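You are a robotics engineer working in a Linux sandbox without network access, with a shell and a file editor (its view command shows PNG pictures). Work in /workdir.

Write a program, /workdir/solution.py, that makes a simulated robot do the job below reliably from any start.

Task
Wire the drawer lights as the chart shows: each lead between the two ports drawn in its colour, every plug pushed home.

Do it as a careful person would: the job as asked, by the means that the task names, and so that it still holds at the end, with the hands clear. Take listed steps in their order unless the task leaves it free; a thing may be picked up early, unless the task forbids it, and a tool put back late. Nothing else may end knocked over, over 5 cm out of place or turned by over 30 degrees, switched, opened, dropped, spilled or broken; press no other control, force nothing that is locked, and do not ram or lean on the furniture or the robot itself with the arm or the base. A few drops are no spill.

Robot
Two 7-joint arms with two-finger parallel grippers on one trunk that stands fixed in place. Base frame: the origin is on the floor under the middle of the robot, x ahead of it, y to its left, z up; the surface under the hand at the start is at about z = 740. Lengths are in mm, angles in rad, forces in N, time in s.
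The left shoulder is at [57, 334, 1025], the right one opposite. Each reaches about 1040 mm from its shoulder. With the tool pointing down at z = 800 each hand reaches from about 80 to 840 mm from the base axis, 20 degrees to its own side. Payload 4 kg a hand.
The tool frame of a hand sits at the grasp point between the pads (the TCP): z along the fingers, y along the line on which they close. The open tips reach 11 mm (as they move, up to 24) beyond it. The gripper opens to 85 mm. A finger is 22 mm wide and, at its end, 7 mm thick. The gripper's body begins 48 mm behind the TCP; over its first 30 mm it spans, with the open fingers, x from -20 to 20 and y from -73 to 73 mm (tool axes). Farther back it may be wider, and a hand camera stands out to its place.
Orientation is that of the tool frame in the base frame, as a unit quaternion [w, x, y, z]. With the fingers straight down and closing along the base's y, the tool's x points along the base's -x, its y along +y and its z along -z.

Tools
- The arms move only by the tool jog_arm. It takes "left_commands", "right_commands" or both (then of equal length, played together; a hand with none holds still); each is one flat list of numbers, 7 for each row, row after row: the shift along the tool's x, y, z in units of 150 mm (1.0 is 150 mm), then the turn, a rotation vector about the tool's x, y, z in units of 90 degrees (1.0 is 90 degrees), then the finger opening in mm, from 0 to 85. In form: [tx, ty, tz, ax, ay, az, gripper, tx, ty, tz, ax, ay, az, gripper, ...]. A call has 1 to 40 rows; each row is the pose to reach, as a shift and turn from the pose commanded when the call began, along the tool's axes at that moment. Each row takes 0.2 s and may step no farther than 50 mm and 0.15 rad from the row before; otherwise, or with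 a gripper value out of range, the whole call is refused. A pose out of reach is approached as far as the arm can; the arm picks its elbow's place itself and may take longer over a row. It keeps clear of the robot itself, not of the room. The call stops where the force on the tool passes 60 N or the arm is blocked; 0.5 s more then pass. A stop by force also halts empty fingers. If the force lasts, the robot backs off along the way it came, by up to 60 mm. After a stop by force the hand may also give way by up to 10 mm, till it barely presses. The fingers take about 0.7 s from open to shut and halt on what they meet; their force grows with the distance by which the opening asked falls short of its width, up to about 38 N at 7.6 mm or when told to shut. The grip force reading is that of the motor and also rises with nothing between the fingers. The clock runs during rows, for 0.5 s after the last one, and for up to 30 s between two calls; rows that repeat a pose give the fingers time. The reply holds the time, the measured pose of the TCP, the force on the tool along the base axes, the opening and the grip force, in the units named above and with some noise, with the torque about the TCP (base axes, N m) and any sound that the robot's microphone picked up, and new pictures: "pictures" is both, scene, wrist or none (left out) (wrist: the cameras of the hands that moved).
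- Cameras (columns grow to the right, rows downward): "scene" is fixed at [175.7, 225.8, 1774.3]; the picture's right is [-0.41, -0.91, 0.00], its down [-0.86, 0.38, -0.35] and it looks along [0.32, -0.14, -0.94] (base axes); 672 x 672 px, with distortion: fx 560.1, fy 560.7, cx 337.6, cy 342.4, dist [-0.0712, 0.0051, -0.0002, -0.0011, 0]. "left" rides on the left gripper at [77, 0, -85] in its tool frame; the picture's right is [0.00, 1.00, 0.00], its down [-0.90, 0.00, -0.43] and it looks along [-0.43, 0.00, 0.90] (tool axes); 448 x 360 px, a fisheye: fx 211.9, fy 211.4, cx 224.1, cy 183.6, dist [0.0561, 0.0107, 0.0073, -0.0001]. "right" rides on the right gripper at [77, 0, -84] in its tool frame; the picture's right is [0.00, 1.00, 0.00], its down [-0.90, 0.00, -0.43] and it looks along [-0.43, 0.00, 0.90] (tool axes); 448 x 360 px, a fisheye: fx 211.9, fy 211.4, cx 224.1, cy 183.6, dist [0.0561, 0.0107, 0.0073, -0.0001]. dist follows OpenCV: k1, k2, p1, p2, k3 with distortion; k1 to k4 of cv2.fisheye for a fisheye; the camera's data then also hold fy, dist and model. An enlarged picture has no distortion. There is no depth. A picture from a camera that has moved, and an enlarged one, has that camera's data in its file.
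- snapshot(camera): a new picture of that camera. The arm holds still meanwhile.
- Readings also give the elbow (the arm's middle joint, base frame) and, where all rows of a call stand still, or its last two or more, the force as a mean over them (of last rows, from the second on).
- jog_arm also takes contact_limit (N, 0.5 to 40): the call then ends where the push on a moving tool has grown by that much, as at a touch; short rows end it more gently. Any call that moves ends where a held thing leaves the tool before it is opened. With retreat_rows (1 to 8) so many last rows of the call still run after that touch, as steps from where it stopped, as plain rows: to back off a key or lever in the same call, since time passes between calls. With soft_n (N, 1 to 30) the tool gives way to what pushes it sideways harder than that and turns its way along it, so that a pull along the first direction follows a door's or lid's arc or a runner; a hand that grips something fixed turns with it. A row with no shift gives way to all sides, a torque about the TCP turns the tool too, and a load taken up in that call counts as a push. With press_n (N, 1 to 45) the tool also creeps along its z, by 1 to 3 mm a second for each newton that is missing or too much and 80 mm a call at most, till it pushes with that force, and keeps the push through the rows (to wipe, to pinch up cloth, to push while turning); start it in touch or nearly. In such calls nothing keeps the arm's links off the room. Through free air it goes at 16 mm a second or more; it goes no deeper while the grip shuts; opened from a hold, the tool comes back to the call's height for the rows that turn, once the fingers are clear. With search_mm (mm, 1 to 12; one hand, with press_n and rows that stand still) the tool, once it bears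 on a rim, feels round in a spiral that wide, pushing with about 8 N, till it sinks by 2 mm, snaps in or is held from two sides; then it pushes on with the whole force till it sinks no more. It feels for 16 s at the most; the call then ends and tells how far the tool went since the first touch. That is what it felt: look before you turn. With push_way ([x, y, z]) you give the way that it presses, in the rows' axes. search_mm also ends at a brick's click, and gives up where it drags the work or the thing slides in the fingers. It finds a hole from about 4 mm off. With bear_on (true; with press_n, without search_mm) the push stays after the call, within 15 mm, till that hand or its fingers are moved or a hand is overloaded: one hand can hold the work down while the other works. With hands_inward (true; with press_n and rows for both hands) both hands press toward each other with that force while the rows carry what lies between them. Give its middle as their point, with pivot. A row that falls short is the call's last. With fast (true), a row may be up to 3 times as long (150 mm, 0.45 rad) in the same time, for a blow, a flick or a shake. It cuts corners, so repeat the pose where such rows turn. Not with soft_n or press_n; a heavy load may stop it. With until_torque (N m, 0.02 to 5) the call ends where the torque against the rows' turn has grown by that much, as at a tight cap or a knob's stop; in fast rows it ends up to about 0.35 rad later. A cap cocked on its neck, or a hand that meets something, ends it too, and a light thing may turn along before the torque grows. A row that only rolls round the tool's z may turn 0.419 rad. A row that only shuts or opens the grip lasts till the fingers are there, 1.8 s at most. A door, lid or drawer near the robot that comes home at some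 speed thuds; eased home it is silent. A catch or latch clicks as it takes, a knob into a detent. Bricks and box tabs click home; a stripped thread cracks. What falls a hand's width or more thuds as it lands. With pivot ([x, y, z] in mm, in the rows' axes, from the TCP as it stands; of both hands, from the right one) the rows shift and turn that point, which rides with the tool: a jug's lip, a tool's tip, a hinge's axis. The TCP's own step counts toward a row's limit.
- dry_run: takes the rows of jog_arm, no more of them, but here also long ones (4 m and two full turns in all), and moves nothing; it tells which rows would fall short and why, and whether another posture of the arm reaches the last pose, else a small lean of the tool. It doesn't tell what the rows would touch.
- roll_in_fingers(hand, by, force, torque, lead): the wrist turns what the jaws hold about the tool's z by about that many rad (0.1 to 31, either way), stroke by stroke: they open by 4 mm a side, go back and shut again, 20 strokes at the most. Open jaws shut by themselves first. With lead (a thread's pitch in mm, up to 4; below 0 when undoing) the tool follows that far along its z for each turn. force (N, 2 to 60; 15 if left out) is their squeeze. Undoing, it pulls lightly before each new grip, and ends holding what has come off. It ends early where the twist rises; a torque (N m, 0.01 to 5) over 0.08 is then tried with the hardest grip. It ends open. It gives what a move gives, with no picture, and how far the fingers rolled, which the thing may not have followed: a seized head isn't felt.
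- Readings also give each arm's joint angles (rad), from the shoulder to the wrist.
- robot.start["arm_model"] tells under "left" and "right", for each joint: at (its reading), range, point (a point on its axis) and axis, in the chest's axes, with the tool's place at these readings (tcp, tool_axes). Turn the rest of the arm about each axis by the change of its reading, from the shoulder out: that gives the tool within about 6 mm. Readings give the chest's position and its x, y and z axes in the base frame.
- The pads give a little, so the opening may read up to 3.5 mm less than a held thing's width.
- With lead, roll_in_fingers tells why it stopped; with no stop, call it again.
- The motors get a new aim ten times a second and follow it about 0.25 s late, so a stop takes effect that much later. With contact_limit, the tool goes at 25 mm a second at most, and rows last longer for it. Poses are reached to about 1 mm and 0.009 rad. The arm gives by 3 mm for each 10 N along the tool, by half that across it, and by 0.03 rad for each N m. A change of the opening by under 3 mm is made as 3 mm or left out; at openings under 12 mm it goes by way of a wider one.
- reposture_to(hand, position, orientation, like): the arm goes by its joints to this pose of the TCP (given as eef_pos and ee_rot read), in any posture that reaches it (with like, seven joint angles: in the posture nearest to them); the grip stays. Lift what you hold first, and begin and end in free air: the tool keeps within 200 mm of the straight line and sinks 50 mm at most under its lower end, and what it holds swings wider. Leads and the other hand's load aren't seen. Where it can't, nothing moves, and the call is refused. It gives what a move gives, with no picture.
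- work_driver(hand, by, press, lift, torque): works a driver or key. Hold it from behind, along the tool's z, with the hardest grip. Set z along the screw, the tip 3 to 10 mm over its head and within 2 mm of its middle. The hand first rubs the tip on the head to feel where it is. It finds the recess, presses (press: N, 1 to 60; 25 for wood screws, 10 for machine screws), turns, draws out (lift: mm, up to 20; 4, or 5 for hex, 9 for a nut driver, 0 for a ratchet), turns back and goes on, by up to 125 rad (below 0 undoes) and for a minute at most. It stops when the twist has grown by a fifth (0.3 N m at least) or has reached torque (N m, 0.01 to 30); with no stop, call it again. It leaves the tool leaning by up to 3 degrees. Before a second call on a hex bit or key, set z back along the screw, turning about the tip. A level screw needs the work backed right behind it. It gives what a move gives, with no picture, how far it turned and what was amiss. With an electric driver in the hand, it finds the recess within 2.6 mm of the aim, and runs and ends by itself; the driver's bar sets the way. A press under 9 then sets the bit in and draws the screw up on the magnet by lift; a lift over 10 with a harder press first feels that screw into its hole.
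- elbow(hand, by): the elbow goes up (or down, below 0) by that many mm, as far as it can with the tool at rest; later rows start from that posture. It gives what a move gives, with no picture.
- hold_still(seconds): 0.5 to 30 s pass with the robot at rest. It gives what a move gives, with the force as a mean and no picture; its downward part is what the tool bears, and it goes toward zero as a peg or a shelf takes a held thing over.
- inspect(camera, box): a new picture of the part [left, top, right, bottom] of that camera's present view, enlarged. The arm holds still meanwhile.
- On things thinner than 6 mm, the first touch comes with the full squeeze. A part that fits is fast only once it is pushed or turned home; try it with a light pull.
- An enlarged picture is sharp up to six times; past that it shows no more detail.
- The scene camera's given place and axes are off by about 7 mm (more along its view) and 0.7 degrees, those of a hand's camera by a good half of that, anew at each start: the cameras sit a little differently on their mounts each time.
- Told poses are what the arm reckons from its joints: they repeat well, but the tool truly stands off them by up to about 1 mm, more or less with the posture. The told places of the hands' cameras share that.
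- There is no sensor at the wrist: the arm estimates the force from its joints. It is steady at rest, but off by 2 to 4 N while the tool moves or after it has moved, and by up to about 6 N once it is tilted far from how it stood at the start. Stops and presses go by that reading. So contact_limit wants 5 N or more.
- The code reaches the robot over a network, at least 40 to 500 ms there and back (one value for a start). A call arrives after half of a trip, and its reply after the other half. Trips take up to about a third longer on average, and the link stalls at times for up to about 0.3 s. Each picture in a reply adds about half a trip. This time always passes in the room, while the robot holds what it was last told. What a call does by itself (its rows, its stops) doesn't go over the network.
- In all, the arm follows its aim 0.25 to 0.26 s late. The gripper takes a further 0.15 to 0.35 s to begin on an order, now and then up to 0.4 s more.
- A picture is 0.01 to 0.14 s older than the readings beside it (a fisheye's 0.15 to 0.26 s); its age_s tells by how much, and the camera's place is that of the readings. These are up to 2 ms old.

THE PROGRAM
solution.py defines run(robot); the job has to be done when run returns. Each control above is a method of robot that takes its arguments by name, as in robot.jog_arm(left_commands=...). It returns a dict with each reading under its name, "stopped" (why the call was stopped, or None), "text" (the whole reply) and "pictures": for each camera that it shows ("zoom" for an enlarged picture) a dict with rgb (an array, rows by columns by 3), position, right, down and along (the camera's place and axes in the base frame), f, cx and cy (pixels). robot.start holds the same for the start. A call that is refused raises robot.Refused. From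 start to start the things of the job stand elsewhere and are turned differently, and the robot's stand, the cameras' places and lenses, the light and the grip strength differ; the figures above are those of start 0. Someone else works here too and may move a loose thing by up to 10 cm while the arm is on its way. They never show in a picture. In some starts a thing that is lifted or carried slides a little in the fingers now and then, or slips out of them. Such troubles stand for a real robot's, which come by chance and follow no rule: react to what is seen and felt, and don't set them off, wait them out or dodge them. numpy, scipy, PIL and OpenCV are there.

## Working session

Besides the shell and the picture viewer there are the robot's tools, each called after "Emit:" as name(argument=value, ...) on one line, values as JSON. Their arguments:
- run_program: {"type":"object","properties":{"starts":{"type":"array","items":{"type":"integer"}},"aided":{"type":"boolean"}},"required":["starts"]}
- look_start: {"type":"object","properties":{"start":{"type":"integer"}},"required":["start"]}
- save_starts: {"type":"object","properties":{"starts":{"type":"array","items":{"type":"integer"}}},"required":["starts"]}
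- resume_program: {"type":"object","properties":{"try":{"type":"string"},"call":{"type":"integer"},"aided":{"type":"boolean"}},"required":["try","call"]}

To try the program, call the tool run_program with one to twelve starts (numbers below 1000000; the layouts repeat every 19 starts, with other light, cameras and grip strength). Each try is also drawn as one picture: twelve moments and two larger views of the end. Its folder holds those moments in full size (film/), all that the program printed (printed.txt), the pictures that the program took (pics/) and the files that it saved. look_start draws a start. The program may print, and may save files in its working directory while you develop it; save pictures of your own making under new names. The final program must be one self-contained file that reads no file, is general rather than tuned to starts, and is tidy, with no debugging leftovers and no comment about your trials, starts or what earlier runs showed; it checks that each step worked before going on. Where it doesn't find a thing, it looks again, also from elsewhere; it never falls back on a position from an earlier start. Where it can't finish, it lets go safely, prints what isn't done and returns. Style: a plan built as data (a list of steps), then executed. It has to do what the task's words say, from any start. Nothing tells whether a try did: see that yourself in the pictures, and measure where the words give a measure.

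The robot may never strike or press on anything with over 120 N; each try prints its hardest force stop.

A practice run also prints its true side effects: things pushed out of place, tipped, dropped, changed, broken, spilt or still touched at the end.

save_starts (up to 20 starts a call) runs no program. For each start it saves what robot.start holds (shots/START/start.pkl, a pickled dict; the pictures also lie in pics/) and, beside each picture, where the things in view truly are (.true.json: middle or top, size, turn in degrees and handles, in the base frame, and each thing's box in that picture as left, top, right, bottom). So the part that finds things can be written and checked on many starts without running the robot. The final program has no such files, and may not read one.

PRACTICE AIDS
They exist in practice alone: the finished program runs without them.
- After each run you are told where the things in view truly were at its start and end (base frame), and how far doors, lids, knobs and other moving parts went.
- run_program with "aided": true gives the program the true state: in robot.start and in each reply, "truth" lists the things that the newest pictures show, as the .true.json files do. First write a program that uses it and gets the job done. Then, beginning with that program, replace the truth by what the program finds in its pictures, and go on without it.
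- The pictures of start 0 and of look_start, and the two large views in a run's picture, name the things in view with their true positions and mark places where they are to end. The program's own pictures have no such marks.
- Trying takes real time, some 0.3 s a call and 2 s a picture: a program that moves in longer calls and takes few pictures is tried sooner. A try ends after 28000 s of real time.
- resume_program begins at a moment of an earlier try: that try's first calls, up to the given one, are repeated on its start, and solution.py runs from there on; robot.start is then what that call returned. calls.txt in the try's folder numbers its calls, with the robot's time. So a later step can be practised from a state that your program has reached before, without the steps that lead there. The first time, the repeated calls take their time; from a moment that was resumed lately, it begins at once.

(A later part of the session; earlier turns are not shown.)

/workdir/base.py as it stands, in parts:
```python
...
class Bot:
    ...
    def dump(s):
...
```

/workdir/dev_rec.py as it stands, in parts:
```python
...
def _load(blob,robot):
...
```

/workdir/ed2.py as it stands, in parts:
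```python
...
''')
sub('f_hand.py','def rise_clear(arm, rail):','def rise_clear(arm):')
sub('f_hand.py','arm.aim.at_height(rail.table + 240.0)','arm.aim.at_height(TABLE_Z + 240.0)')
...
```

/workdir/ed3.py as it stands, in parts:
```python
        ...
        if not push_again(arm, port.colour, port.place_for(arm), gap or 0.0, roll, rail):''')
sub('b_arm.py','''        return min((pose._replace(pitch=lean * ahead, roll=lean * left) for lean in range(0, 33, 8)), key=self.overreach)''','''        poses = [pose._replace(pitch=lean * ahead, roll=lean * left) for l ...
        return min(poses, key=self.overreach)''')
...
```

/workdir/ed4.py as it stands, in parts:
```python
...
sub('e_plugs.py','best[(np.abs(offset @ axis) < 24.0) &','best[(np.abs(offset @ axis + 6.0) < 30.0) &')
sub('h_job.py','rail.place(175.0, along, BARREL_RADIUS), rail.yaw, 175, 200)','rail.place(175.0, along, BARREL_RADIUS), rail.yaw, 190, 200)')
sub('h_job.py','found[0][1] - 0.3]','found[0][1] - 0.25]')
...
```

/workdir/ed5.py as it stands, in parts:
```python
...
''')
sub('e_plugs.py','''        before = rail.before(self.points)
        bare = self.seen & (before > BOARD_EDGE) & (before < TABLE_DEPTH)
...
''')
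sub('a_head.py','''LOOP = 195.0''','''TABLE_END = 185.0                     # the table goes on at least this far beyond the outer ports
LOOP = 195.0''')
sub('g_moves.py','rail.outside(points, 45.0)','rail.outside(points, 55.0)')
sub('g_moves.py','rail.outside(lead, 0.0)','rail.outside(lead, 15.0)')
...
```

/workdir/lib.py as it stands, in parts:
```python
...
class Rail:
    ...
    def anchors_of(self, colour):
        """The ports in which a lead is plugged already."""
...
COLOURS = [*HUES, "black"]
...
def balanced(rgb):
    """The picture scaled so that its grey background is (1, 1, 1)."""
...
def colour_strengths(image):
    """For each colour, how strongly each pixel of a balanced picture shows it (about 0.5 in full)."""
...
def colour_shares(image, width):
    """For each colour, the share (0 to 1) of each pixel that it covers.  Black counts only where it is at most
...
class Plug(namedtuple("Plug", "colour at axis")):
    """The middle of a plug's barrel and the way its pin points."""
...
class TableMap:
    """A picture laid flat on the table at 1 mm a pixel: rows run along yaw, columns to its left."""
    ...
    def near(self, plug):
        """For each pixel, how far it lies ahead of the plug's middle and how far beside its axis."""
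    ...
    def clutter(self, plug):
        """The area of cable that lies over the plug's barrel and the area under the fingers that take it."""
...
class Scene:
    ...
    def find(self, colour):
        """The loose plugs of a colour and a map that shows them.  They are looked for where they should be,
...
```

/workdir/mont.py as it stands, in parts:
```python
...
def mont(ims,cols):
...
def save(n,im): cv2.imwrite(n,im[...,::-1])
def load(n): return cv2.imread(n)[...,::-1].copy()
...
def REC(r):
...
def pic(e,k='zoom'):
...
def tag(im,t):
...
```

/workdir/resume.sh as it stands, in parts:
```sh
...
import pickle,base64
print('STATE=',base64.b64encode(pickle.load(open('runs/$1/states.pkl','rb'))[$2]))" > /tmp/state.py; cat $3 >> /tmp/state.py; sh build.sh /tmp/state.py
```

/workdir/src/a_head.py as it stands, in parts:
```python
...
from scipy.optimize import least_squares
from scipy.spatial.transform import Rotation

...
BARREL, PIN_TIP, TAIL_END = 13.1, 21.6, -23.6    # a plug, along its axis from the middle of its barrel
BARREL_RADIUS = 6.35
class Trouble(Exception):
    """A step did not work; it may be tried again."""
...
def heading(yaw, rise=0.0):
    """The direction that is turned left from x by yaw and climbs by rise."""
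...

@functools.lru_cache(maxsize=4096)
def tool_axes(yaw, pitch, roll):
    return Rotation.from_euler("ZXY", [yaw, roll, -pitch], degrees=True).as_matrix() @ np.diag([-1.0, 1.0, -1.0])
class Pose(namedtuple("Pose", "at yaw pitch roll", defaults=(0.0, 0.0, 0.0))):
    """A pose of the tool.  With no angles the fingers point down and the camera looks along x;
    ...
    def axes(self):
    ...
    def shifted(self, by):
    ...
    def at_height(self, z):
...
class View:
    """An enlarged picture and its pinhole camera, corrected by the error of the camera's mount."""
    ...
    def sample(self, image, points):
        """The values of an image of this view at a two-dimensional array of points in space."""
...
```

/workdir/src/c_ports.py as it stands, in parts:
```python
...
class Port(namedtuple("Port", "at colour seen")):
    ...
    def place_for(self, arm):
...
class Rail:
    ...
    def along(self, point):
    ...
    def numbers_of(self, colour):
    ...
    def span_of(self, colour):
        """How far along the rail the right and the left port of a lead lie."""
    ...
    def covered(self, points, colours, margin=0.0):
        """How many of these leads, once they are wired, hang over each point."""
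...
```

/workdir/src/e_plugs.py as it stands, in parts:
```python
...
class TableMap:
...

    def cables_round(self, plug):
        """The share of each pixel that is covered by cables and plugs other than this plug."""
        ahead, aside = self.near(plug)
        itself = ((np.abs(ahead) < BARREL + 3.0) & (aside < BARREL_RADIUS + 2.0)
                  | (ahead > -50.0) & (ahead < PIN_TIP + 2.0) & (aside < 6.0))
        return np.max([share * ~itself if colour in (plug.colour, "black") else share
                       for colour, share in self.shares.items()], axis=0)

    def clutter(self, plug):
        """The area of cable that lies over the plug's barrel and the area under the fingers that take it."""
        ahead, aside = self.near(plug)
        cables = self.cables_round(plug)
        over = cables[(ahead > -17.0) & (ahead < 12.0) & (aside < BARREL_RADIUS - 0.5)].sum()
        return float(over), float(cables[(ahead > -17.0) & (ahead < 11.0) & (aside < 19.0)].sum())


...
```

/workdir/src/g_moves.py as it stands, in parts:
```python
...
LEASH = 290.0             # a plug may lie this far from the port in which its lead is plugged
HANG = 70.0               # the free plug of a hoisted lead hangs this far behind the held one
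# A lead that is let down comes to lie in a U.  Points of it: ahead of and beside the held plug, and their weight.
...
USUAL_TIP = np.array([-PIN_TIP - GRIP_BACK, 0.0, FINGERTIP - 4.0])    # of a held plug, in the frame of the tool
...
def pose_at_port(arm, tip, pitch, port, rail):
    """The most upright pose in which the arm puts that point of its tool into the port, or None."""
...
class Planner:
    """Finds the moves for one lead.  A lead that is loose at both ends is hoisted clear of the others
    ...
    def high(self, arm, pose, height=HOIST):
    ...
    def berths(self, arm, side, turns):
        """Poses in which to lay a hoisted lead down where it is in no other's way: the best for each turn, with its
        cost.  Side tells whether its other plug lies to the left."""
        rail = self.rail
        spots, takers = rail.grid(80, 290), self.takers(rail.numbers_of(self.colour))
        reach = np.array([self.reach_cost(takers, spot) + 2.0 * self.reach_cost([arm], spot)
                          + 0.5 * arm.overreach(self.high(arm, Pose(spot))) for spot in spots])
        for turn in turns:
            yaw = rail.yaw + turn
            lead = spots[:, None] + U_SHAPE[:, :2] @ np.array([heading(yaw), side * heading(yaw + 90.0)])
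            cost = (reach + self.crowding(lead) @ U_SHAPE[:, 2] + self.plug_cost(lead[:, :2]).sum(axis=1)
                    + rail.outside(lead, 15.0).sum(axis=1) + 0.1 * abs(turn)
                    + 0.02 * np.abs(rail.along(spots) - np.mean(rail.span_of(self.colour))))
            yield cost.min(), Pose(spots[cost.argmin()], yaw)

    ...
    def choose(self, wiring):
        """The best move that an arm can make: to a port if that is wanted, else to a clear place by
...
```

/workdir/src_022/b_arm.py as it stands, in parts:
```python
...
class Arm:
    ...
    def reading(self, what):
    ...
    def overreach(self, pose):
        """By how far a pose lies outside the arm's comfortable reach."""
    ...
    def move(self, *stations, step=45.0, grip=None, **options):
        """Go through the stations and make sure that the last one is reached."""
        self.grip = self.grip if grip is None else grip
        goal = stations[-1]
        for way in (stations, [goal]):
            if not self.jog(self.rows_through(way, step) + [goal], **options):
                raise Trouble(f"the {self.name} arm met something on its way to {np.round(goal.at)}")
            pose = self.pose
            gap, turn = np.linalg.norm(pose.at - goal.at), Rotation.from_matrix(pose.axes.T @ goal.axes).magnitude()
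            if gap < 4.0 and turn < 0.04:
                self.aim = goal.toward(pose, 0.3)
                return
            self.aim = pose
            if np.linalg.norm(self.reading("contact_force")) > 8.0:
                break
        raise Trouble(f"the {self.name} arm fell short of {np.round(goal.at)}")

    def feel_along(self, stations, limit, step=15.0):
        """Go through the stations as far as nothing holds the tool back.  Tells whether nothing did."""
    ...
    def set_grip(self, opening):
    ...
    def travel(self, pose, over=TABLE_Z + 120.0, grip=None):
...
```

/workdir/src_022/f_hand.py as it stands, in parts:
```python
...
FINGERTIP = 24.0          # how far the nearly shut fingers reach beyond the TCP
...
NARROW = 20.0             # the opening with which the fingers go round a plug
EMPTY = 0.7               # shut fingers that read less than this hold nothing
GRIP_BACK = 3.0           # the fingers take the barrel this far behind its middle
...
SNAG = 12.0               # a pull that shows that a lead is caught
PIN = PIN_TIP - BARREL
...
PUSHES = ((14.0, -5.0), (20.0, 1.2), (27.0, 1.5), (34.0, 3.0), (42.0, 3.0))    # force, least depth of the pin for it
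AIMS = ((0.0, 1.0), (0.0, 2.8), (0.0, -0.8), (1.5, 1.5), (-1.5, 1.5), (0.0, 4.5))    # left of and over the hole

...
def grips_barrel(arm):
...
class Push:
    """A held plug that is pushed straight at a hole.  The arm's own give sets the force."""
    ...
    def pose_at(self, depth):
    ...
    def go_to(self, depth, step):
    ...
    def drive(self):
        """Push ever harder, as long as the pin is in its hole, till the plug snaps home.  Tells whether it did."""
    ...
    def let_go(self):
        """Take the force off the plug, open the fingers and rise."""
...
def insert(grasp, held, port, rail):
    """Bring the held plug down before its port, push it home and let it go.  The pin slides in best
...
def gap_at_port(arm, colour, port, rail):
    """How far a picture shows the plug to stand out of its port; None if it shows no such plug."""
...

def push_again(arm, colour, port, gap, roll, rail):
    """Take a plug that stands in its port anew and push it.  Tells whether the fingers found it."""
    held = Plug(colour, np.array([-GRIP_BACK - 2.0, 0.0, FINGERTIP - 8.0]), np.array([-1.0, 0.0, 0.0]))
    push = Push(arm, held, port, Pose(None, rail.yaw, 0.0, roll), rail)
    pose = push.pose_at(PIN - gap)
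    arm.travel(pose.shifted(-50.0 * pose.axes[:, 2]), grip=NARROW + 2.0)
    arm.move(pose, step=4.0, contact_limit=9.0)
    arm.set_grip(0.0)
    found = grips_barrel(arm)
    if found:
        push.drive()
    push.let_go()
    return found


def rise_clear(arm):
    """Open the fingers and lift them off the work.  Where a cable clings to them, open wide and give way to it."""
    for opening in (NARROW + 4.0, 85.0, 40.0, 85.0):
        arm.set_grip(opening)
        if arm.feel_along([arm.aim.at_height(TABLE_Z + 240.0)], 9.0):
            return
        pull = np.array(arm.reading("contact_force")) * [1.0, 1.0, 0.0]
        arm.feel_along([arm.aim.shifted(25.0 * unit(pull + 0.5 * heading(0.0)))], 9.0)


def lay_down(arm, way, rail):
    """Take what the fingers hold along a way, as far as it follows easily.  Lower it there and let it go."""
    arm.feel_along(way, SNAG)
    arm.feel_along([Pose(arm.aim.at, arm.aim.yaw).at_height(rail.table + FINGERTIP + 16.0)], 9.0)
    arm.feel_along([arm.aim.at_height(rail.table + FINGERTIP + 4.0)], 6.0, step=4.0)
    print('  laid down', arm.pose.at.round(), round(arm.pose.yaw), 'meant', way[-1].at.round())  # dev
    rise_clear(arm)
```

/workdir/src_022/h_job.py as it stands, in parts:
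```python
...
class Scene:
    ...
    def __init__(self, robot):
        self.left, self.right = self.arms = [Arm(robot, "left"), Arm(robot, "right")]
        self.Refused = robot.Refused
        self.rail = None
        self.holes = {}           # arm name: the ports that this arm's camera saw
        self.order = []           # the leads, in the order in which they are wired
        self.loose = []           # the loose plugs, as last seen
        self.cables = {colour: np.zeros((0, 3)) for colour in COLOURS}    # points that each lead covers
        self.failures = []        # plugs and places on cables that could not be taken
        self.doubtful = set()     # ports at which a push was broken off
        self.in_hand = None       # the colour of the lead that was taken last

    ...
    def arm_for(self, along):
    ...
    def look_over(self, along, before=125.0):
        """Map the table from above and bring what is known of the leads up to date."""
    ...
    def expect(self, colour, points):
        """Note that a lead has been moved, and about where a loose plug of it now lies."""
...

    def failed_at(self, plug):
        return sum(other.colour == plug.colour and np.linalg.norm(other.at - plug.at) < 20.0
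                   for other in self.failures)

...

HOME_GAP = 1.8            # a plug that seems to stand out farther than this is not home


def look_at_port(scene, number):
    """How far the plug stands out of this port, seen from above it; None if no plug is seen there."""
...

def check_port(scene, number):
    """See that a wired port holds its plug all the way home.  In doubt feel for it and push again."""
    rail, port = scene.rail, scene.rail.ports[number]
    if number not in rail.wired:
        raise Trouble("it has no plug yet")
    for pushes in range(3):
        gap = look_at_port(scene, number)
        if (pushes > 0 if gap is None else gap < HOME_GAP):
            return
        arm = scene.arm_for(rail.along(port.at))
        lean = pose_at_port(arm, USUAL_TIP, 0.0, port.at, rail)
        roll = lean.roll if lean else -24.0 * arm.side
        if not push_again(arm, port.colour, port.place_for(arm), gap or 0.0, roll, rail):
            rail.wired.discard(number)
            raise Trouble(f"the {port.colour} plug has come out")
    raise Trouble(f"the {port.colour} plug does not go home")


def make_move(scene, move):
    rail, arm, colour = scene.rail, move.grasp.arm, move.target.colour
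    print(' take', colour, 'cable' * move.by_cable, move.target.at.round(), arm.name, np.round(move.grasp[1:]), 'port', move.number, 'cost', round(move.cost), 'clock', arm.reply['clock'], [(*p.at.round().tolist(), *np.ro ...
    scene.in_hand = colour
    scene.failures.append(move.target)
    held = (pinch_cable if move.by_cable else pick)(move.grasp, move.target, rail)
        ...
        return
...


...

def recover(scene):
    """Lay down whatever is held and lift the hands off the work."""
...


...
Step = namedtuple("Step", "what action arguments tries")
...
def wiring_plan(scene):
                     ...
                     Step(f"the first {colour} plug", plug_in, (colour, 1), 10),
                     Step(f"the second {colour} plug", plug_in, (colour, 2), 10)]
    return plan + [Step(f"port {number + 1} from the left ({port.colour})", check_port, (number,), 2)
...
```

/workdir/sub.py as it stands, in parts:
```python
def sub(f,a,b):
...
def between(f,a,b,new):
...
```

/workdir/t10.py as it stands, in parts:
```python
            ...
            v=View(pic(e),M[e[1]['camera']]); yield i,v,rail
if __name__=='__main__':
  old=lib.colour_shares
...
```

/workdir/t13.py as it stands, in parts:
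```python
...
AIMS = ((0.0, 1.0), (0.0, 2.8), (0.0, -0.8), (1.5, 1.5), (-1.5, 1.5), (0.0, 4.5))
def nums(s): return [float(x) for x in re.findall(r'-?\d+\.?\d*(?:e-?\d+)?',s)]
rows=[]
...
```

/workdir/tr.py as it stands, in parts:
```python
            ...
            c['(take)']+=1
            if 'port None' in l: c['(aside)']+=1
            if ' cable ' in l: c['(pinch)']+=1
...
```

View /workdir/v/a.png

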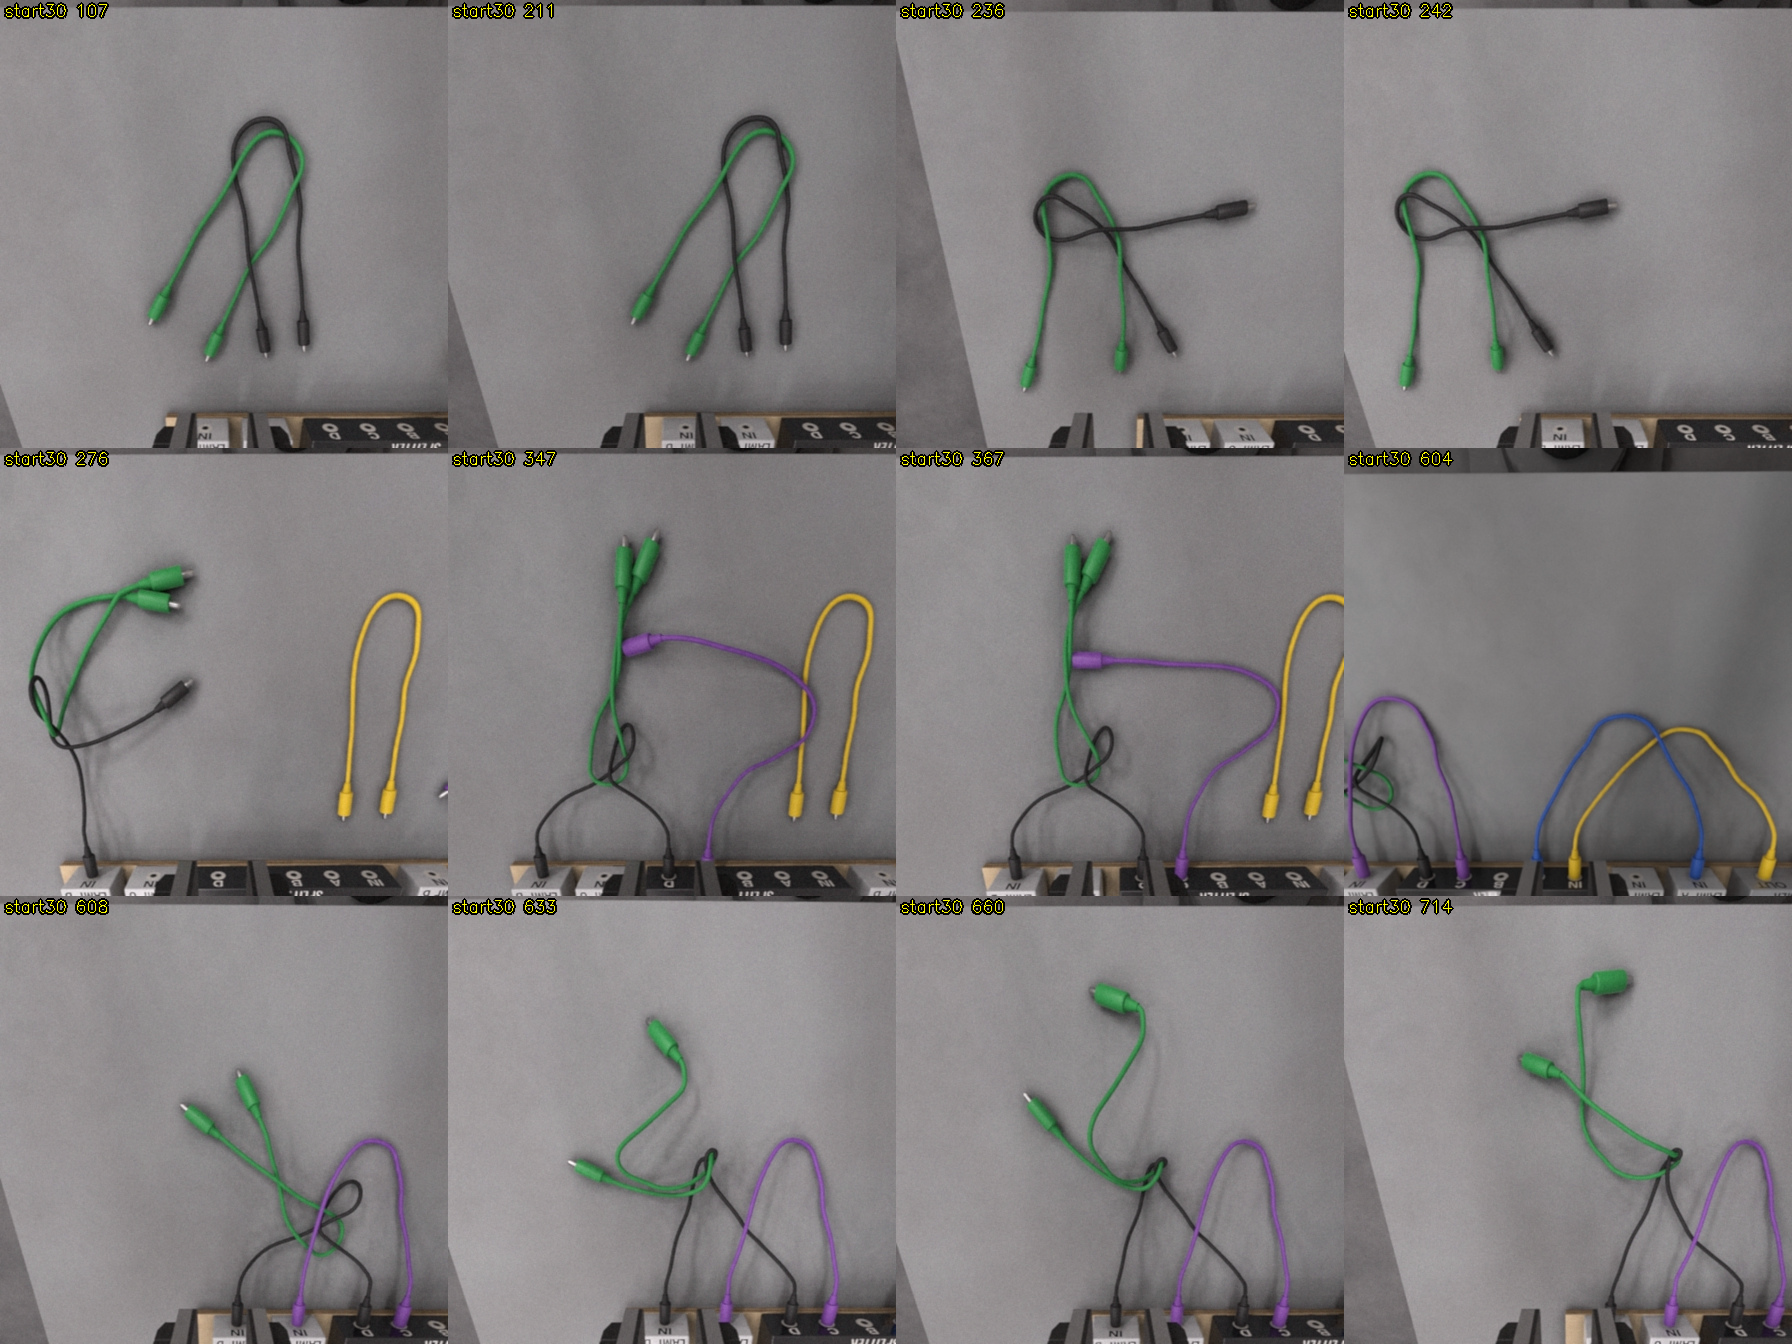

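```bash
cd /workdir; cat dev_rec.py; sed -n 1,40p t9.py; cat sub.py lint.py
```

```text
import zlib,pickle,builtins,base64,copy,sys,types
def _dump(job):
    d={k:v for k,v in job.__dict__.items() if k not in('left','right','arms','Refused')}
    def plain(v):
        if isinstance(v,Rail): return ('Rail',plain(v.__dict__))
        if isinstance(v,tuple) and hasattr(v,'_fields'): return ('nt',type(v).__name__,[plain(x) for x in v])
        if isinstance(v,list): return [plain(x) for x in v]
        if isinstance(v,dict): return {k:plain(x) for k,x in v.items()}
        if isinstance(v,np.ndarray) and v.ndim==2 and len(v)>20: return v.round().astype(np.float16)
        return copy.deepcopy(v)
    arms=[{k:(dict(v,rgb=np.zeros(v['rgb'].shape[:2]+(0,))) if k=='lens' else v) for k,v in a.__dict__.items() if k not in('robot','reply')} for a in job.arms]
    return pickle.dumps((plain(d),plain(arms)))
def _load(blob,robot):
    def back(v):
        if isinstance(v,tuple) and v[:1]==('Rail',):
            r=Rail.__new__(Rail); r.__dict__.update(back(v[1])); return r
        if isinstance(v,tuple) and v[:1]==('nt',): return globals()[v[1]](*[back(x) for x in v[2]])
        if isinstance(v,list): return [back(x) for x in v]
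        if isinstance(v,dict): return {k:back(x) for k,x in v.items()}
        if isinstance(v,np.ndarray) and v.dtype==np.float16: return v.astype(float)
        return v
    d,arms=map(back,pickle.loads(zlib.decompress(base64.b64decode(blob))))
    job=Scene.__new__(Scene); job.__dict__.update(d); job.arms=[]; job.Refused=robot.Refused
    for s in arms:
        a=Arm.__new__(Arm); a.__dict__.update(s); a.robot=robot; job.arms.append(a)
    job.left,job.right=job.arms; _JOB[:]=[job]
    r=robot.hold_still(seconds=0.5)
    for a in job.arms: a.reply=r
    return job
_JOB=[]
_init=Scene.__init__
def _init2(s,r): _init(s,r); _JOB[:]=[s]
Scene.__init__=_init2
class _Rec:
    def __init__(s,r): s.r=r; s.start=r.start; s.Refused=r.Refused; s.log=[('start',{},s.strip(r.start))]; s.states={}
    def strip(s,r):
        r=dict(r); r['pictures']={k:{a:(b if a!='rgb' else cv2.imencode('.jpg',b,[1,96,cv2.IMWRITE_JPEG_SAMPLING_FACTOR,cv2.IMWRITE_JPEG_SAMPLING_FACTOR_444])[1]) for a,b in p.items()} for k,p in (r.get('pictures') or {}).items()}; return r
    def __getattr__(s,n):
        def f(**kw):
            if _JOB and n!='dry_run': s.states[len(s.log)-1]=zlib.compress(_dump(_JOB[0]))
            try: r=getattr(s.r,n)(**kw)
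            except s.r.Refused as e:
                s.log.append((n,kw,{'refused':str(e)})); raise
            s.log.append((n,kw,s.strip(r))); return r
        return f
_run=run
def run(robot):
    rec=_Rec(robot); globals()['REC']=rec
    def pr(*a,**k):
        builtins.print(f'[{len(rec.log)-1}]',*a,file=open('dev.txt','a'),**k)
        if str(a[0]).startswith(('Not done','All leads')): builtins.print(*a)
    globals()['print']=pr
    try: (experiment(_load(STATE,rec)) if 'STATE' in globals() else _run(rec))
    finally:
        pickle.dump(rec.log,open('rec.pkl','wb')); pickle.dump(rec.states,open('states.pkl','wb'))
from lib import *
from mont import *
import time,types,re,sys
R='018_start6'
L=REC(R); M=mounts(R)
txt=open(f'runs/{R}/dev.txt').read()
a=int(re.search(r'\[(\d+)\] STEP finding the leads',txt).group(1)); b=int(re.search(r'\[(\d+)\] loose',txt).group(1))
st=L[0][2]; st=dict(st); st['pictures']={k:dict(p,rgb=cv2.imdecode(p['rgb'],1)) for k,p in st['pictures'].items()}
robot=types.SimpleNamespace(start=st,Refused=Exception)
job=Scene(robot)
ys=np.array([525,450,405,325,280,202,135,65,23,-19,-61,-103,-175,-242])-150
holes=[np.array([555.,y,774.]) for y in ys]
job.rail=rail=Rail(holes)
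rail.ports=[Port(h,c,{}) for h,c in zip(holes,'orange orange red red yellow blue green yellow blue green purple black purple black'.split())]
ins=[i for i in range(a,b+1) if L[i][0]=='inspect']
for arm in job.arms:
    arm.mount=M[arm.name]; arm.can_reach=lambda *a:True; arm.park=lambda:None
    def travel(pose,**k): globals()['Y']=pose.at[1]
    arm.travel=travel
    def z(*x):
        i=min(ins,key=lambda i:abs(pic(L[i])['position'][1]-Y)); return View(pic(L[i]),M[L[i][1]['camera']])
    arm.zoom_ahead=z
t=time.time(); job.map_leads(); print(time.time()-t)
def show(m): print(round(m.cost),m.target.at.round(),m.grasp.arm.name,m.grasp[1:],m.number,[(*p.at.round().tolist(),*np.round(p[1:]).tolist()) for p in m.way])
for c in job.order:
    t=time.time(); show(Planner(job,c).choose(True)); t1=time.time(); show(Planner(job,c).choose(False)); t2=time.time()
    P=Planner(job,c); plugs,flat=job.find(c); ms=sorted(P.pinches(flat,plugs),key=lambda m:m.cost); show(ms[0]); print(c,t1-t,t2-t1,time.time()-t2)
    if c=='purple':
        v=flat.view; im=cv2.resize(v.rgb,None,fx=2,fy=2)
        for cc in COLOURS:
          for p in flat.cable_places(cc):
            q=(2*v.project(np.array([p.at-4*p.axis,p.at+4*p.axis]))+.5).astype(int); cv2.line(im,tuple(q[0]),tuple(q[1]),(255,255,255),1)
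        cv2.circle(im,tuple((2*v.project(ms[0].target.at)).astype(int)),9,(255,0,0),1); save('v/a.png',im)
rail.wired={13}
for w in (True,False): show(Planner(job,'black').choose(w))
def sub(f,a,b):
    f='/workdir/src/'+f; s=open(f).read(); assert s.count(a)==1,(f,a,s.count(a)); open(f,'w').write(s.replace(a,b))
def between(f,a,b,new):
    f='/workdir/src/'+f; s=open(f).read(); i=s.index(a); j=s.index(b,i) if b else len(s); open(f,'w').write(s[:i]+new+s[j:])
import ast,sys,builtins
src=open(sys.argv[1] if len(sys.argv)>1 else 'lib.py').read(); t=ast.parse(src)
defd=set(dir(builtins))
for n in ast.walk(t):
    if isinstance(n,(ast.FunctionDef,ast.ClassDef)): defd.add(n.name)
    if isinstance(n,ast.arg): defd.add(n.arg)
    if isinstance(n,ast.Name) and isinstance(n.ctx,ast.Store): defd.add(n.id)
    if isinstance(n,ast.alias): defd.add(n.asname or n.name)
    if isinstance(n,ast.ExceptHandler) and n.name: defd.add(n.name)
used={n.id for n in ast.walk(t) if isinstance(n,ast.Name) and isinstance(n.ctx,ast.Load)}|{n.attr for n in ast.walk(t) if isinstance(n,ast.Attribute) and isinstance(n.ctx,ast.Load)}
print('undefined',sorted(n.id for n in ast.walk(t) if isinstance(n,ast.Name) and n.id not in defd))
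print('unused',sorted(defd-used-set(dir(builtins))))
print('long',[i+1 for i,l in enumerate(src.splitlines()) if len(l)>120 and not l.endswith('# dev')])
```

```bash
cd /workdir; cat > t14.py <<'E'
from lib import *
import re,glob,sys,types,pickle,base64
from scipy.spatial import cKDTree
exec(open('dev_rec.py').read().split('_JOB=[]')[0]); _JOB=[]
robot=types.SimpleNamespace(Refused=Exception,hold_still=lambda **k:None)
def state(S,c): return _load(base64.b64encode(S[c]),robot)
if __name__=='__main__':
  for d in sorted(glob.glob('runs/02[12]_start*')):
    S=pickle.load(open(d+'/states.pkl','rb')); lines=open(d+'/dev.txt').read().splitlines()
    takes=[(int(l[1:l.find(']')]),l.split()[2],'port None' in l) for l in lines if re.match(r'\[\d+\]  take',l)]
    for (c0,col,aside),(c1,col1,a1) in zip(takes,takes[1:]):
        if aside or col!=col1: continue
        A,B=state(S,c0),state(S,c1)
        if A.rail.anchors_of(col) or len(B.rail.anchors_of(col))!=1: continue
        own=cKDTree(B.cables[col][:,:2]); out=[]
        for o in COLOURS:
            if o==col or B.rail.anchors_of(o) or not len(B.cables[o]): continue
            P=B.cables[o][:,:2]; new=cKDTree(A.cables[o][:,:2]).query(P)[0]>20 if len(A.cables[o]) else np.ones(len(P),bool)
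            touch=own.query(P)[0]<6
            if new.sum()>40: out.append((o,len(P),'new',int(new.sum()),'touch',int(touch.sum()),int((touch&new).sum())))
        if out: print(d[5:],c1,col,out)
E
python t14.py
```

```text
021_start6 175 red [('black', 1806, 'new', 45, 'touch', 38, 37)]
021_start6 240 orange [('black', 1922, 'new', 68, 'touch', 34, 34)]
021_start6 486 blue [('black', 1979, 'new', 43, 'touch', 23, 23)]
021_start7 184 orange [('black', 1996, 'new', 87, 'touch', 126, 53)]
022_start20 150 orange [('black', 879, 'new', 43, 'touch', 43, 16)]
022_start22 317 black [('yellow', 792, 'new', 122, 'touch', 33, 33)]
022_start23 309 black [('green', 581, 'new', 418, 'touch', 80, 58)]
022_start24 247 black [('yellow', 637, 'new', 343, 'touch', 30, 14)]
022_start27 177 orange [('blue', 627, 'new', 269, 'touch', 0, 0)]
022_start29 179 orange [('black', 816, 'new', 43, 'touch', 18, 18)]
022_start30 176 orange [('purple', 798, 'new', 231, 'touch', 0, 0), ('black', 748, 'new', 57, 'touch', 19, 19)]
022_start30 277 black [('green', 1069, 'new', 519, 'touch', 53, 53)]
022_start33 179 orange [('black', 866, 'new', 87, 'touch', 22, 22)]
```

```bash
cd /workdir; cat > t15.py <<'E'
from t14 import *
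from mont import *
def nums(s): return [float(x) for x in re.findall(r'-?\d+\.?\d*(?:e-?\d+)?',s)]
out=[]
for d in sorted(glob.glob('runs/02[12]_start*')):
    S=pickle.load(open(d+'/states.pkl','rb')); L=REC(d[5:]); lines=open(d+'/dev.txt').read().splitlines()
    for l in lines:
        c=int(l[1:l.find(']')]) if l.startswith('[') and l[1].isdigit() else None; t=l[l.find(']')+1:]
        if t.startswith('  take'): col=t.split()[1]
        if t.startswith('   first'): c1=c
        if t.startswith('   plug'):
            n=nums(t); sc=state(S,c1); arm=getattr(sc,L[c1][1]['camera']); v=View(pic(L[c1]),arm.mount)
            plug=Plug(col,np.array(n[:3]),heading(n[3])); flat=TableMap(v,sc.rail,plug.at,plug.yaw,70,70)
            full=flat.clutter(plug); blk=flat.shares.pop('black'); wo=flat.clutter(plug)
            img=v.sample(cv2.GaussianBlur(balanced(v.rgb),(0,0),1.0),flat.points); st=colour_strengths(img)['black']
            ahead,aside=flat.near(plug); zone=(ahead>-17)&(ahead<11)&(aside<19)&(aside>8.4)&(blk>0.5)
            dark=np.sort(st[zone])[::-1]
            out.append((d[5:],c1,col,full,wo,float(dark[10]) if len(dark)>10 else 0.0,np.ascontiguousarray((np.clip(img*140,0,255)).astype(np.uint8)[::-1,::-1])))
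pickle.dump(out,open('/tmp/t15.pkl','wb'))
E
python t15.py; python - <<'E'
import pickle,numpy as np
from mont import *
o=pickle.load(open('/tmp/t15.pkl','rb'))
print(len(o),'shallow',sum(r[3][1]>=12 for r in o),'by colours',sum(r[4][1]>=12 for r in o))
b=sorted([r for r in o if r[3][1]>=12 and r[4][1]<12],key=lambda r:-r[5])
print(np.round([r[5] for r in b],2))
save('v/a.png',mont([tag(r[6],f'{r[5]:.2f} {r[3][1]:.0f}') for r in b],12))
E
```

```text
243 shallow 96 by colours 13
[0.38 0.36 0.35 0.35 0.33 0.33 0.33 0.33 0.33 0.32 0.31 0.31 0.31 0.31
 0.31 0.31 0.31 0.31 0.3  0.3  0.29 0.29 0.28 0.28 0.28 0.28 0.28 0.28
 0.28 0.28 0.27 0.27 0.27 0.26 0.26 0.26 0.26 0.25 0.25 0.25 0.25 0.25
 0.25 0.25 0.24 0.24 0.24 0.24 0.24 0.23 0.23 0.23 0.23 0.23 0.22 0.22
 0.22 0.22 0.21 0.21 0.21 0.21 0.21 0.21 0.21 0.21 0.2  0.2  0.2  0.2
 0.2  0.2  0.19 0.19 0.19 0.19 0.18 0.   0.   0.   0.   0.   0.  ]
```

View /workdir/v/a.png

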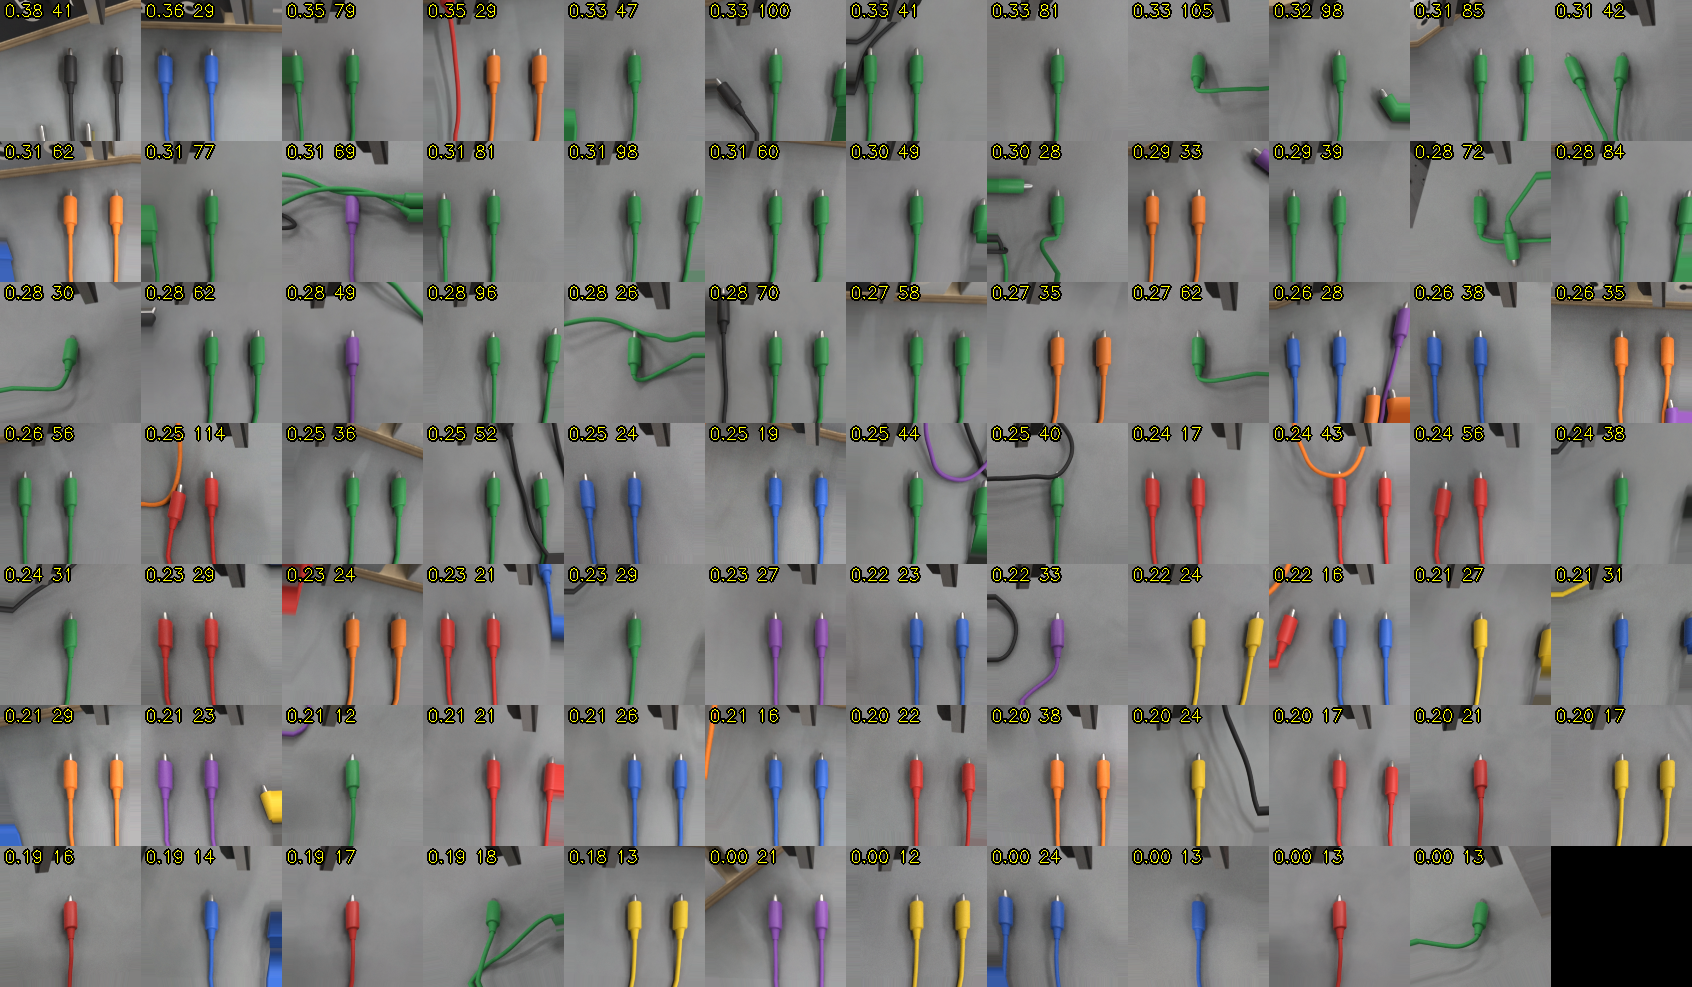

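```bash
cd /workdir; python - <<'E'
import pickle,numpy as np
from lib import *
o=pickle.load(open('/tmp/t15.pkl','rb'))
ahead,aside=np.mgrid[-70:71,-70:71].astype(float); aside=abs(aside)
b=[r for r in o if r[4][1]<12]
for w in (8.4,11,12,13,14,15):
    res=[]
    for r in b:
        img=r[6][::-1,::-1].astype(np.float32)/140+1e-3
        s=colour_shares(img,31)['black']
        res.append(s[(ahead>-17)&(ahead<11)&(aside<19)&(aside>w)].sum())
    print(w,sum(x>=12 for x in res),np.round(sorted(res)[::-1][:10]))
E
```

```text
8.4 82 [112. 107.  96.  95.  93.  93.  83.  82.  80.  78.]
11 23 [60. 53. 42. 41. 41. 40. 38. 36. 30. 29.]
12 10 [38. 38. 32. 24. 24. 21. 20. 19. 13. 12.]
13 3 [25. 24. 20. 12.  9.  8.  8.  7.  6.  5.]
14 2 [17. 16. 10.  6.  4.  2.  2.  1.  1.  1.]
15 0 [11.  9.  7.  6.  1.  1.  0.  0.  0.  0.]
```

```bash
cd /workdir; cat > ed6.py <<'E'
from sub import *
between('e_plugs.py','    def cables_round(self, plug):','    def clutter(self, plug):','''    def cables_round(self, plug):
        """The share of each pixel that is covered by cables and plugs other than this plug and its shadow."""
        ahead, aside = self.near(plug)
        ends = (ahead > -50.0) & (ahead < PIN_TIP + 2.0) & (aside < 6.0)
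        own = {colour: ends | (np.abs(ahead) < BARREL + margin + 1.0) & (aside < BARREL_RADIUS + margin)
               for colour, margin in ((plug.colour, 2.0), ("black", 6.5))}
        return np.max([share * ~own.get(colour, np.False_) for colour, share in self.shares.items()], axis=0)

''')
sub('a_head.py','from scipy.spatial.transform','from scipy.spatial import KDTree\nfrom scipy.spatial.transform')
sub('a_head.py','''@functools.lru_cache(maxsize=4096)
def tool_axes''','''def count_near(points, others, distance):
    """How many of the points lie within that distance of one of the others."""
    return int(np.sum(KDTree(others).query(points)[0] < distance)) if len(points) and len(others) else 0


@functools.lru_cache(maxsize=4096)
def tool_axes''')
sub('b_arm.py','''f"the {self.name} arm met something on its way to {np.round(goal.at)}")''','''f"the {self.name} arm, on its way to {np.round(goal.at)}, {self.reply['stopped']}")''')
sub('f_hand.py','''AIMS = ((0.0, 1.0), (0.0, 2.8), (0.0, -0.8), (1.5, 1.5), (-1.5, 1.5), (0.0, 4.5))    # left of and over the hole''',
'''AIMS = ((0, 1), (0, 2.8), (0, -0.8), (0, -2.6), (0, 4.6), (1.5, 1), (-1.5, 1))    # left of and over the hole''')
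between('f_hand.py','def push_again(','def rise_clear','''def take_in_port(arm, colour, port, gap, roll, rail):
    """Shut the fingers where a plug stands in its port, ready to push or to pull it."""
    held = Plug(colour, np.array([-GRIP_BACK - 2.0, 0.0, FINGERTIP - 8.0]), np.array([-1.0, 0.0, 0.0]))
    push = Push(arm, held, port, Pose(None, rail.yaw, 0.0, roll), rail)
    pose = push.pose_at(PIN - gap)
    arm.travel(pose.shifted(-50.0 * pose.axes[:, 2]), grip=NARROW + 2.0)
    arm.move(pose, step=4.0, contact_limit=9.0)
    arm.set_grip(0.0)
    return push


''')
between('f_hand.py','def lay_down(',None,'''def lay_down(arm, rail):
    """Lower what the fingers hold to the table and let it go."""
    arm.feel_along([Pose(arm.aim.at, arm.aim.yaw).at_height(rail.table + FINGERTIP + 16.0)], 9.0)
    arm.feel_along([arm.aim.at_height(rail.table + FINGERTIP + 4.0)], 6.0, step=4.0)
    print('  laid down', arm.pose.at.round(), round(arm.pose.yaw))  # dev
    rise_clear(arm)
''')
sub('g_moves.py','''                          + 0.5 * arm.overreach(self.high(arm, Pose(spot))) for spot in spots])
''','''                          + 0.5 * arm.overreach(self.high(arm, Pose(spot))) for spot in spots])
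        for anchors in map(rail.anchors_of, self.scene.order):
            if len(anchors) == 1:
                reach += 0.4 * np.maximum(OUT_OF_REACH - np.linalg.norm(spots - anchors[0], axis=1), 0.0)
''')
sub('g_moves.py','''HANG = 70.0 ''','''OUT_OF_REACH = 430.0      # so far from that port, nothing can stay hooked into the lead
HANG = 70.0 ''')
sub('h_job.py','''        self.failures = []        # plugs''','''        self.earlier = dict(self.cables)                                  # the same, before the last move
        self.snags = Counter()    # how often each lead was held back
        self.failures = []        # plugs''')
sub('h_job.py','''    def failed_at(self, plug):''','''    def contact(self, colour, other):
        return count_near(self.cables[colour], self.cables[other], 6.0)

    def in_the_way(self, colour):
        """The loose leads whose plugs would end up under this one, or that were dragged along and touch it."""
        def dragged(other):
            return len(self.cables[other]) - count_near(self.cables[other], self.earlier[other], 20.0) > 200

        loose = [other for other in self.order if other != colour and not self.rail.anchors_of(other)]
        return ([other for other in loose if self.rail.anchors_of(colour) and dragged(other)
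                 and self.contact(other, colour) > 10]
                + [plug.colour for plug in self.loose if plug.colour in loose and self.rail.covered(plug.at, [colour])])

    def failed_at(self, plug):''')
between('h_job.py','def check_port(scene, number):','def make_move','''def reach_into_port(scene, number, gap=0.0):
    rail, port = scene.rail, scene.rail.ports[number]
    arm = scene.arm_for(rail.along(port.at))
    lean = pose_at_port(arm, USUAL_TIP, 0.0, port.at, rail)
    scene.in_hand = port.colour
    return take_in_port(arm, port.colour, port.place_for(arm), gap, lean.roll if lean else -24.0 * arm.side, rail)


def check_port(scene, number):
    """See that a wired port holds its plug all the way home.  In doubt feel for it and push again."""
    rail, port = scene.rail, scene.rail.ports[number]
    if number not in rail.wired:
        raise Trouble("it has no plug yet")
    for pushes in range(3):
        gap = look_at_port(scene, number)
        if (pushes > 0 if gap is None else gap < HOME_GAP):
            return
        push = reach_into_port(scene, number, gap or 0.0)
        if not grips_barrel(push.arm):
            rail.wired.discard(number)
            push.let_go()
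            raise Trouble(f"the {port.colour} plug has come out")
        push.drive()
        push.let_go()
    raise Trouble(f"the {port.colour} plug does not go home")


def set_free(scene, colour):
    """Free a lead that is caught: pull its own plug, or else one of the wired lead that it touches most."""
    rail = scene.rail
    number = max(sorted(rail.wired), key=lambda n: scene.contact(colour, rail.ports[n].colour), default=None)
    print(' set free', colour, number, [(n, scene.contact(colour, rail.ports[n].colour)) for n in rail.wired])  # dev
    if number is not None:
        push = reach_into_port(scene, number)
        rail.wired.discard(number)
        scene.doubtful.add(number)
        push.go_to(-30.0, 2.0)
        recover(scene)


def carry(scene, arm, way):
    """Take what the fingers hold along a way, as far as it follows easily.  Tells whether it did."""
    free = arm.feel_along(way, SNAG)
    scene.snags[scene.in_hand] += not free and arm.reading("opening") > EMPTY
    print('  carried', free, arm.pose.at.round(), arm.reading('contact_force'), arm.reading('opening'), arm.reply['stopped'])  # dev
    return free


''')
between('h_job.py','def make_move(scene, move):','def recover(scene)','''def move_lead(scene, colour, wiring):
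    """Take a lead and plug it in, if that is wanted and can be done; else put it aside.  Tells which it was."""
    if scene.snags[colour] >= PATIENCE:
        scene.snags[colour] = 0
        set_free(scene, colour)
    move = Planner(scene, colour).choose(wiring)
    rail, arm = scene.rail, move.grasp.arm
    print(' take', colour, 'cable' * move.by_cable, move.target.at.round(), arm.name, np.round(move.grasp[1:]), 'port', move.number, 'cost', round(move.cost), 'clock', arm.reply['clock'], [(*p.at.round().tolist(), *np.round(p[1:]).tolist()) for p in move.way[1:]])  # dev
    scene.in_hand, scene.earlier = colour, dict(scene.cables)
    scene.failures.append(move.target)
    held = (pinch_cable if move.by_cable else pick)(move.grasp, move.target, rail)
    if move.number is None:
        put_aside(scene, arm, move.way)
        return False
    free = carry(scene, arm, move.way)
    if not grips_barrel(arm):
        raise Trouble(f"the {colour} plug has slipped out of the fingers")
    if not free:
        raise Trouble(f"the {colour} lead is caught")
    scene.expect(colour, [] if rail.anchors_of(colour) else [move.way[-2].at - HANG * rail.inward])
    port = rail.ports[move.number].place_for(arm)
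    scene.doubtful.add(move.number)
    insert(move.grasp, held, port, rail)
    scene.doubtful.discard(move.number)
    scene.failures, scene.snags[colour] = [], 0
    rail.wired.add(move.number)
    gap = gap_at_port(arm, colour, port, rail)
    if gap is None or gap > HOME_GAP:
        check_port(scene, move.number)
    return True


def put_aside(scene, arm, way):
    carry(scene, arm, way)
    lay_down(arm, scene.rail)
    scene.expect(scene.in_hand, [arm.aim.at])
    scene.look_over(scene.rail.along(arm.aim.at))


def clear_span(scene, colour):
    """Move the loose leads away that this one would trap."""
    for _ in range(4):
        scene.look_over(np.mean(scene.rail.span_of(colour)))
        others = scene.in_the_way(colour)
        if not others:
            return
        move_lead(scene, others[0], wiring=False)
    raise Trouble("leads are still in the way")


def plug_in(scene, colour, count):
    """Go on with a lead until so many of its plugs are home."""
    rail = scene.rail
    for number in scene.doubtful.intersection(rail.numbers_of(colour)):
        if look_at_port(scene, number) is not None:
            rail.wired.add(number)
            check_port(scene, number)
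        scene.doubtful.discard(number)
    while len(rail.anchors_of(colour)) < count:
        if not move_lead(scene, colour, wiring=True):
            raise Trouble("the lead had to be moved to a better place first")


''')
sub('h_job.py','''is not home

''','''is not home
PATIENCE = 4              # a lead that is held back so often will not come free by pulling

''')
sub('h_job.py','''                     Step(f"the second {colour} plug"''','''                     Step(f"freeing the {colour} lead of others", clear_span, (colour,), 1),
                     Step(f"the second {colour} plug"''')
E
python ed6.py && sh build.sh && python lint.py; grep -n "stopped in" -r runs/022_start30/rec.pkl | head -1; python calls.py 022_start30 622 630
```

```text
undefined []
unused ['_', '__init__']
long []
622 jog_arm r 12 {'contact_limit': 12.0} 1401.6 [483.3, -285.0, 820.6] F [0.0, 0.0, -1.9] op 12.9   
623 hold_still r 0 {'seconds': 0.7} 1403.1 [483.1, -285.0, 820.3] F [-0.1, 0.0, -1.9] op 12.9   
624 inspect r 
625 jog_arm r 40 {'contact_limit': 12.0} 1416.0 [483.3, -285.7, 1094.8] F [3.9, 0.7, -6.5] op 12.9  stopped in row 21 (right hand): the force on the tool changed by as much as was asked; the commanded pose now lies on the row's line, as far along as  
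626 jog_arm r 40 {'contact_limit': 12.0} 1418.6 [484.2, -285.2, 1113.5] F [6.1, 0.3, -11.1] op 12.9  stopped in row 4 (right hand): the force on the tool changed by as much as was asked; the commanded pose now lies on the row's line, as far along as t 
627 jog_arm r 23 {'contact_limit': 9.0} 1432.7 [486.3, -286.8, 784.3] F [0.2, -0.9, 0.7] op 12.9   
628 jog_arm r 5 {'contact_limit': 6.0} 1434.5 [486.8, -286.3, 768.0] F [0.4, -1.1, 1.3] op 12.9   
629 jog_arm r 3 {} 1436.3 [486.5, -286.4, 767.3] F [0.5, -0.3, 0.6] op 24.4   
630 jog_arm r 15 {'contact_limit': 9.0} 1445.6 [486.1, -287.5, 979.6] F [0.3, -0.1, -0.5] op 24.4   grep: runs/022_start30/rec.pkl: binary file matches
```

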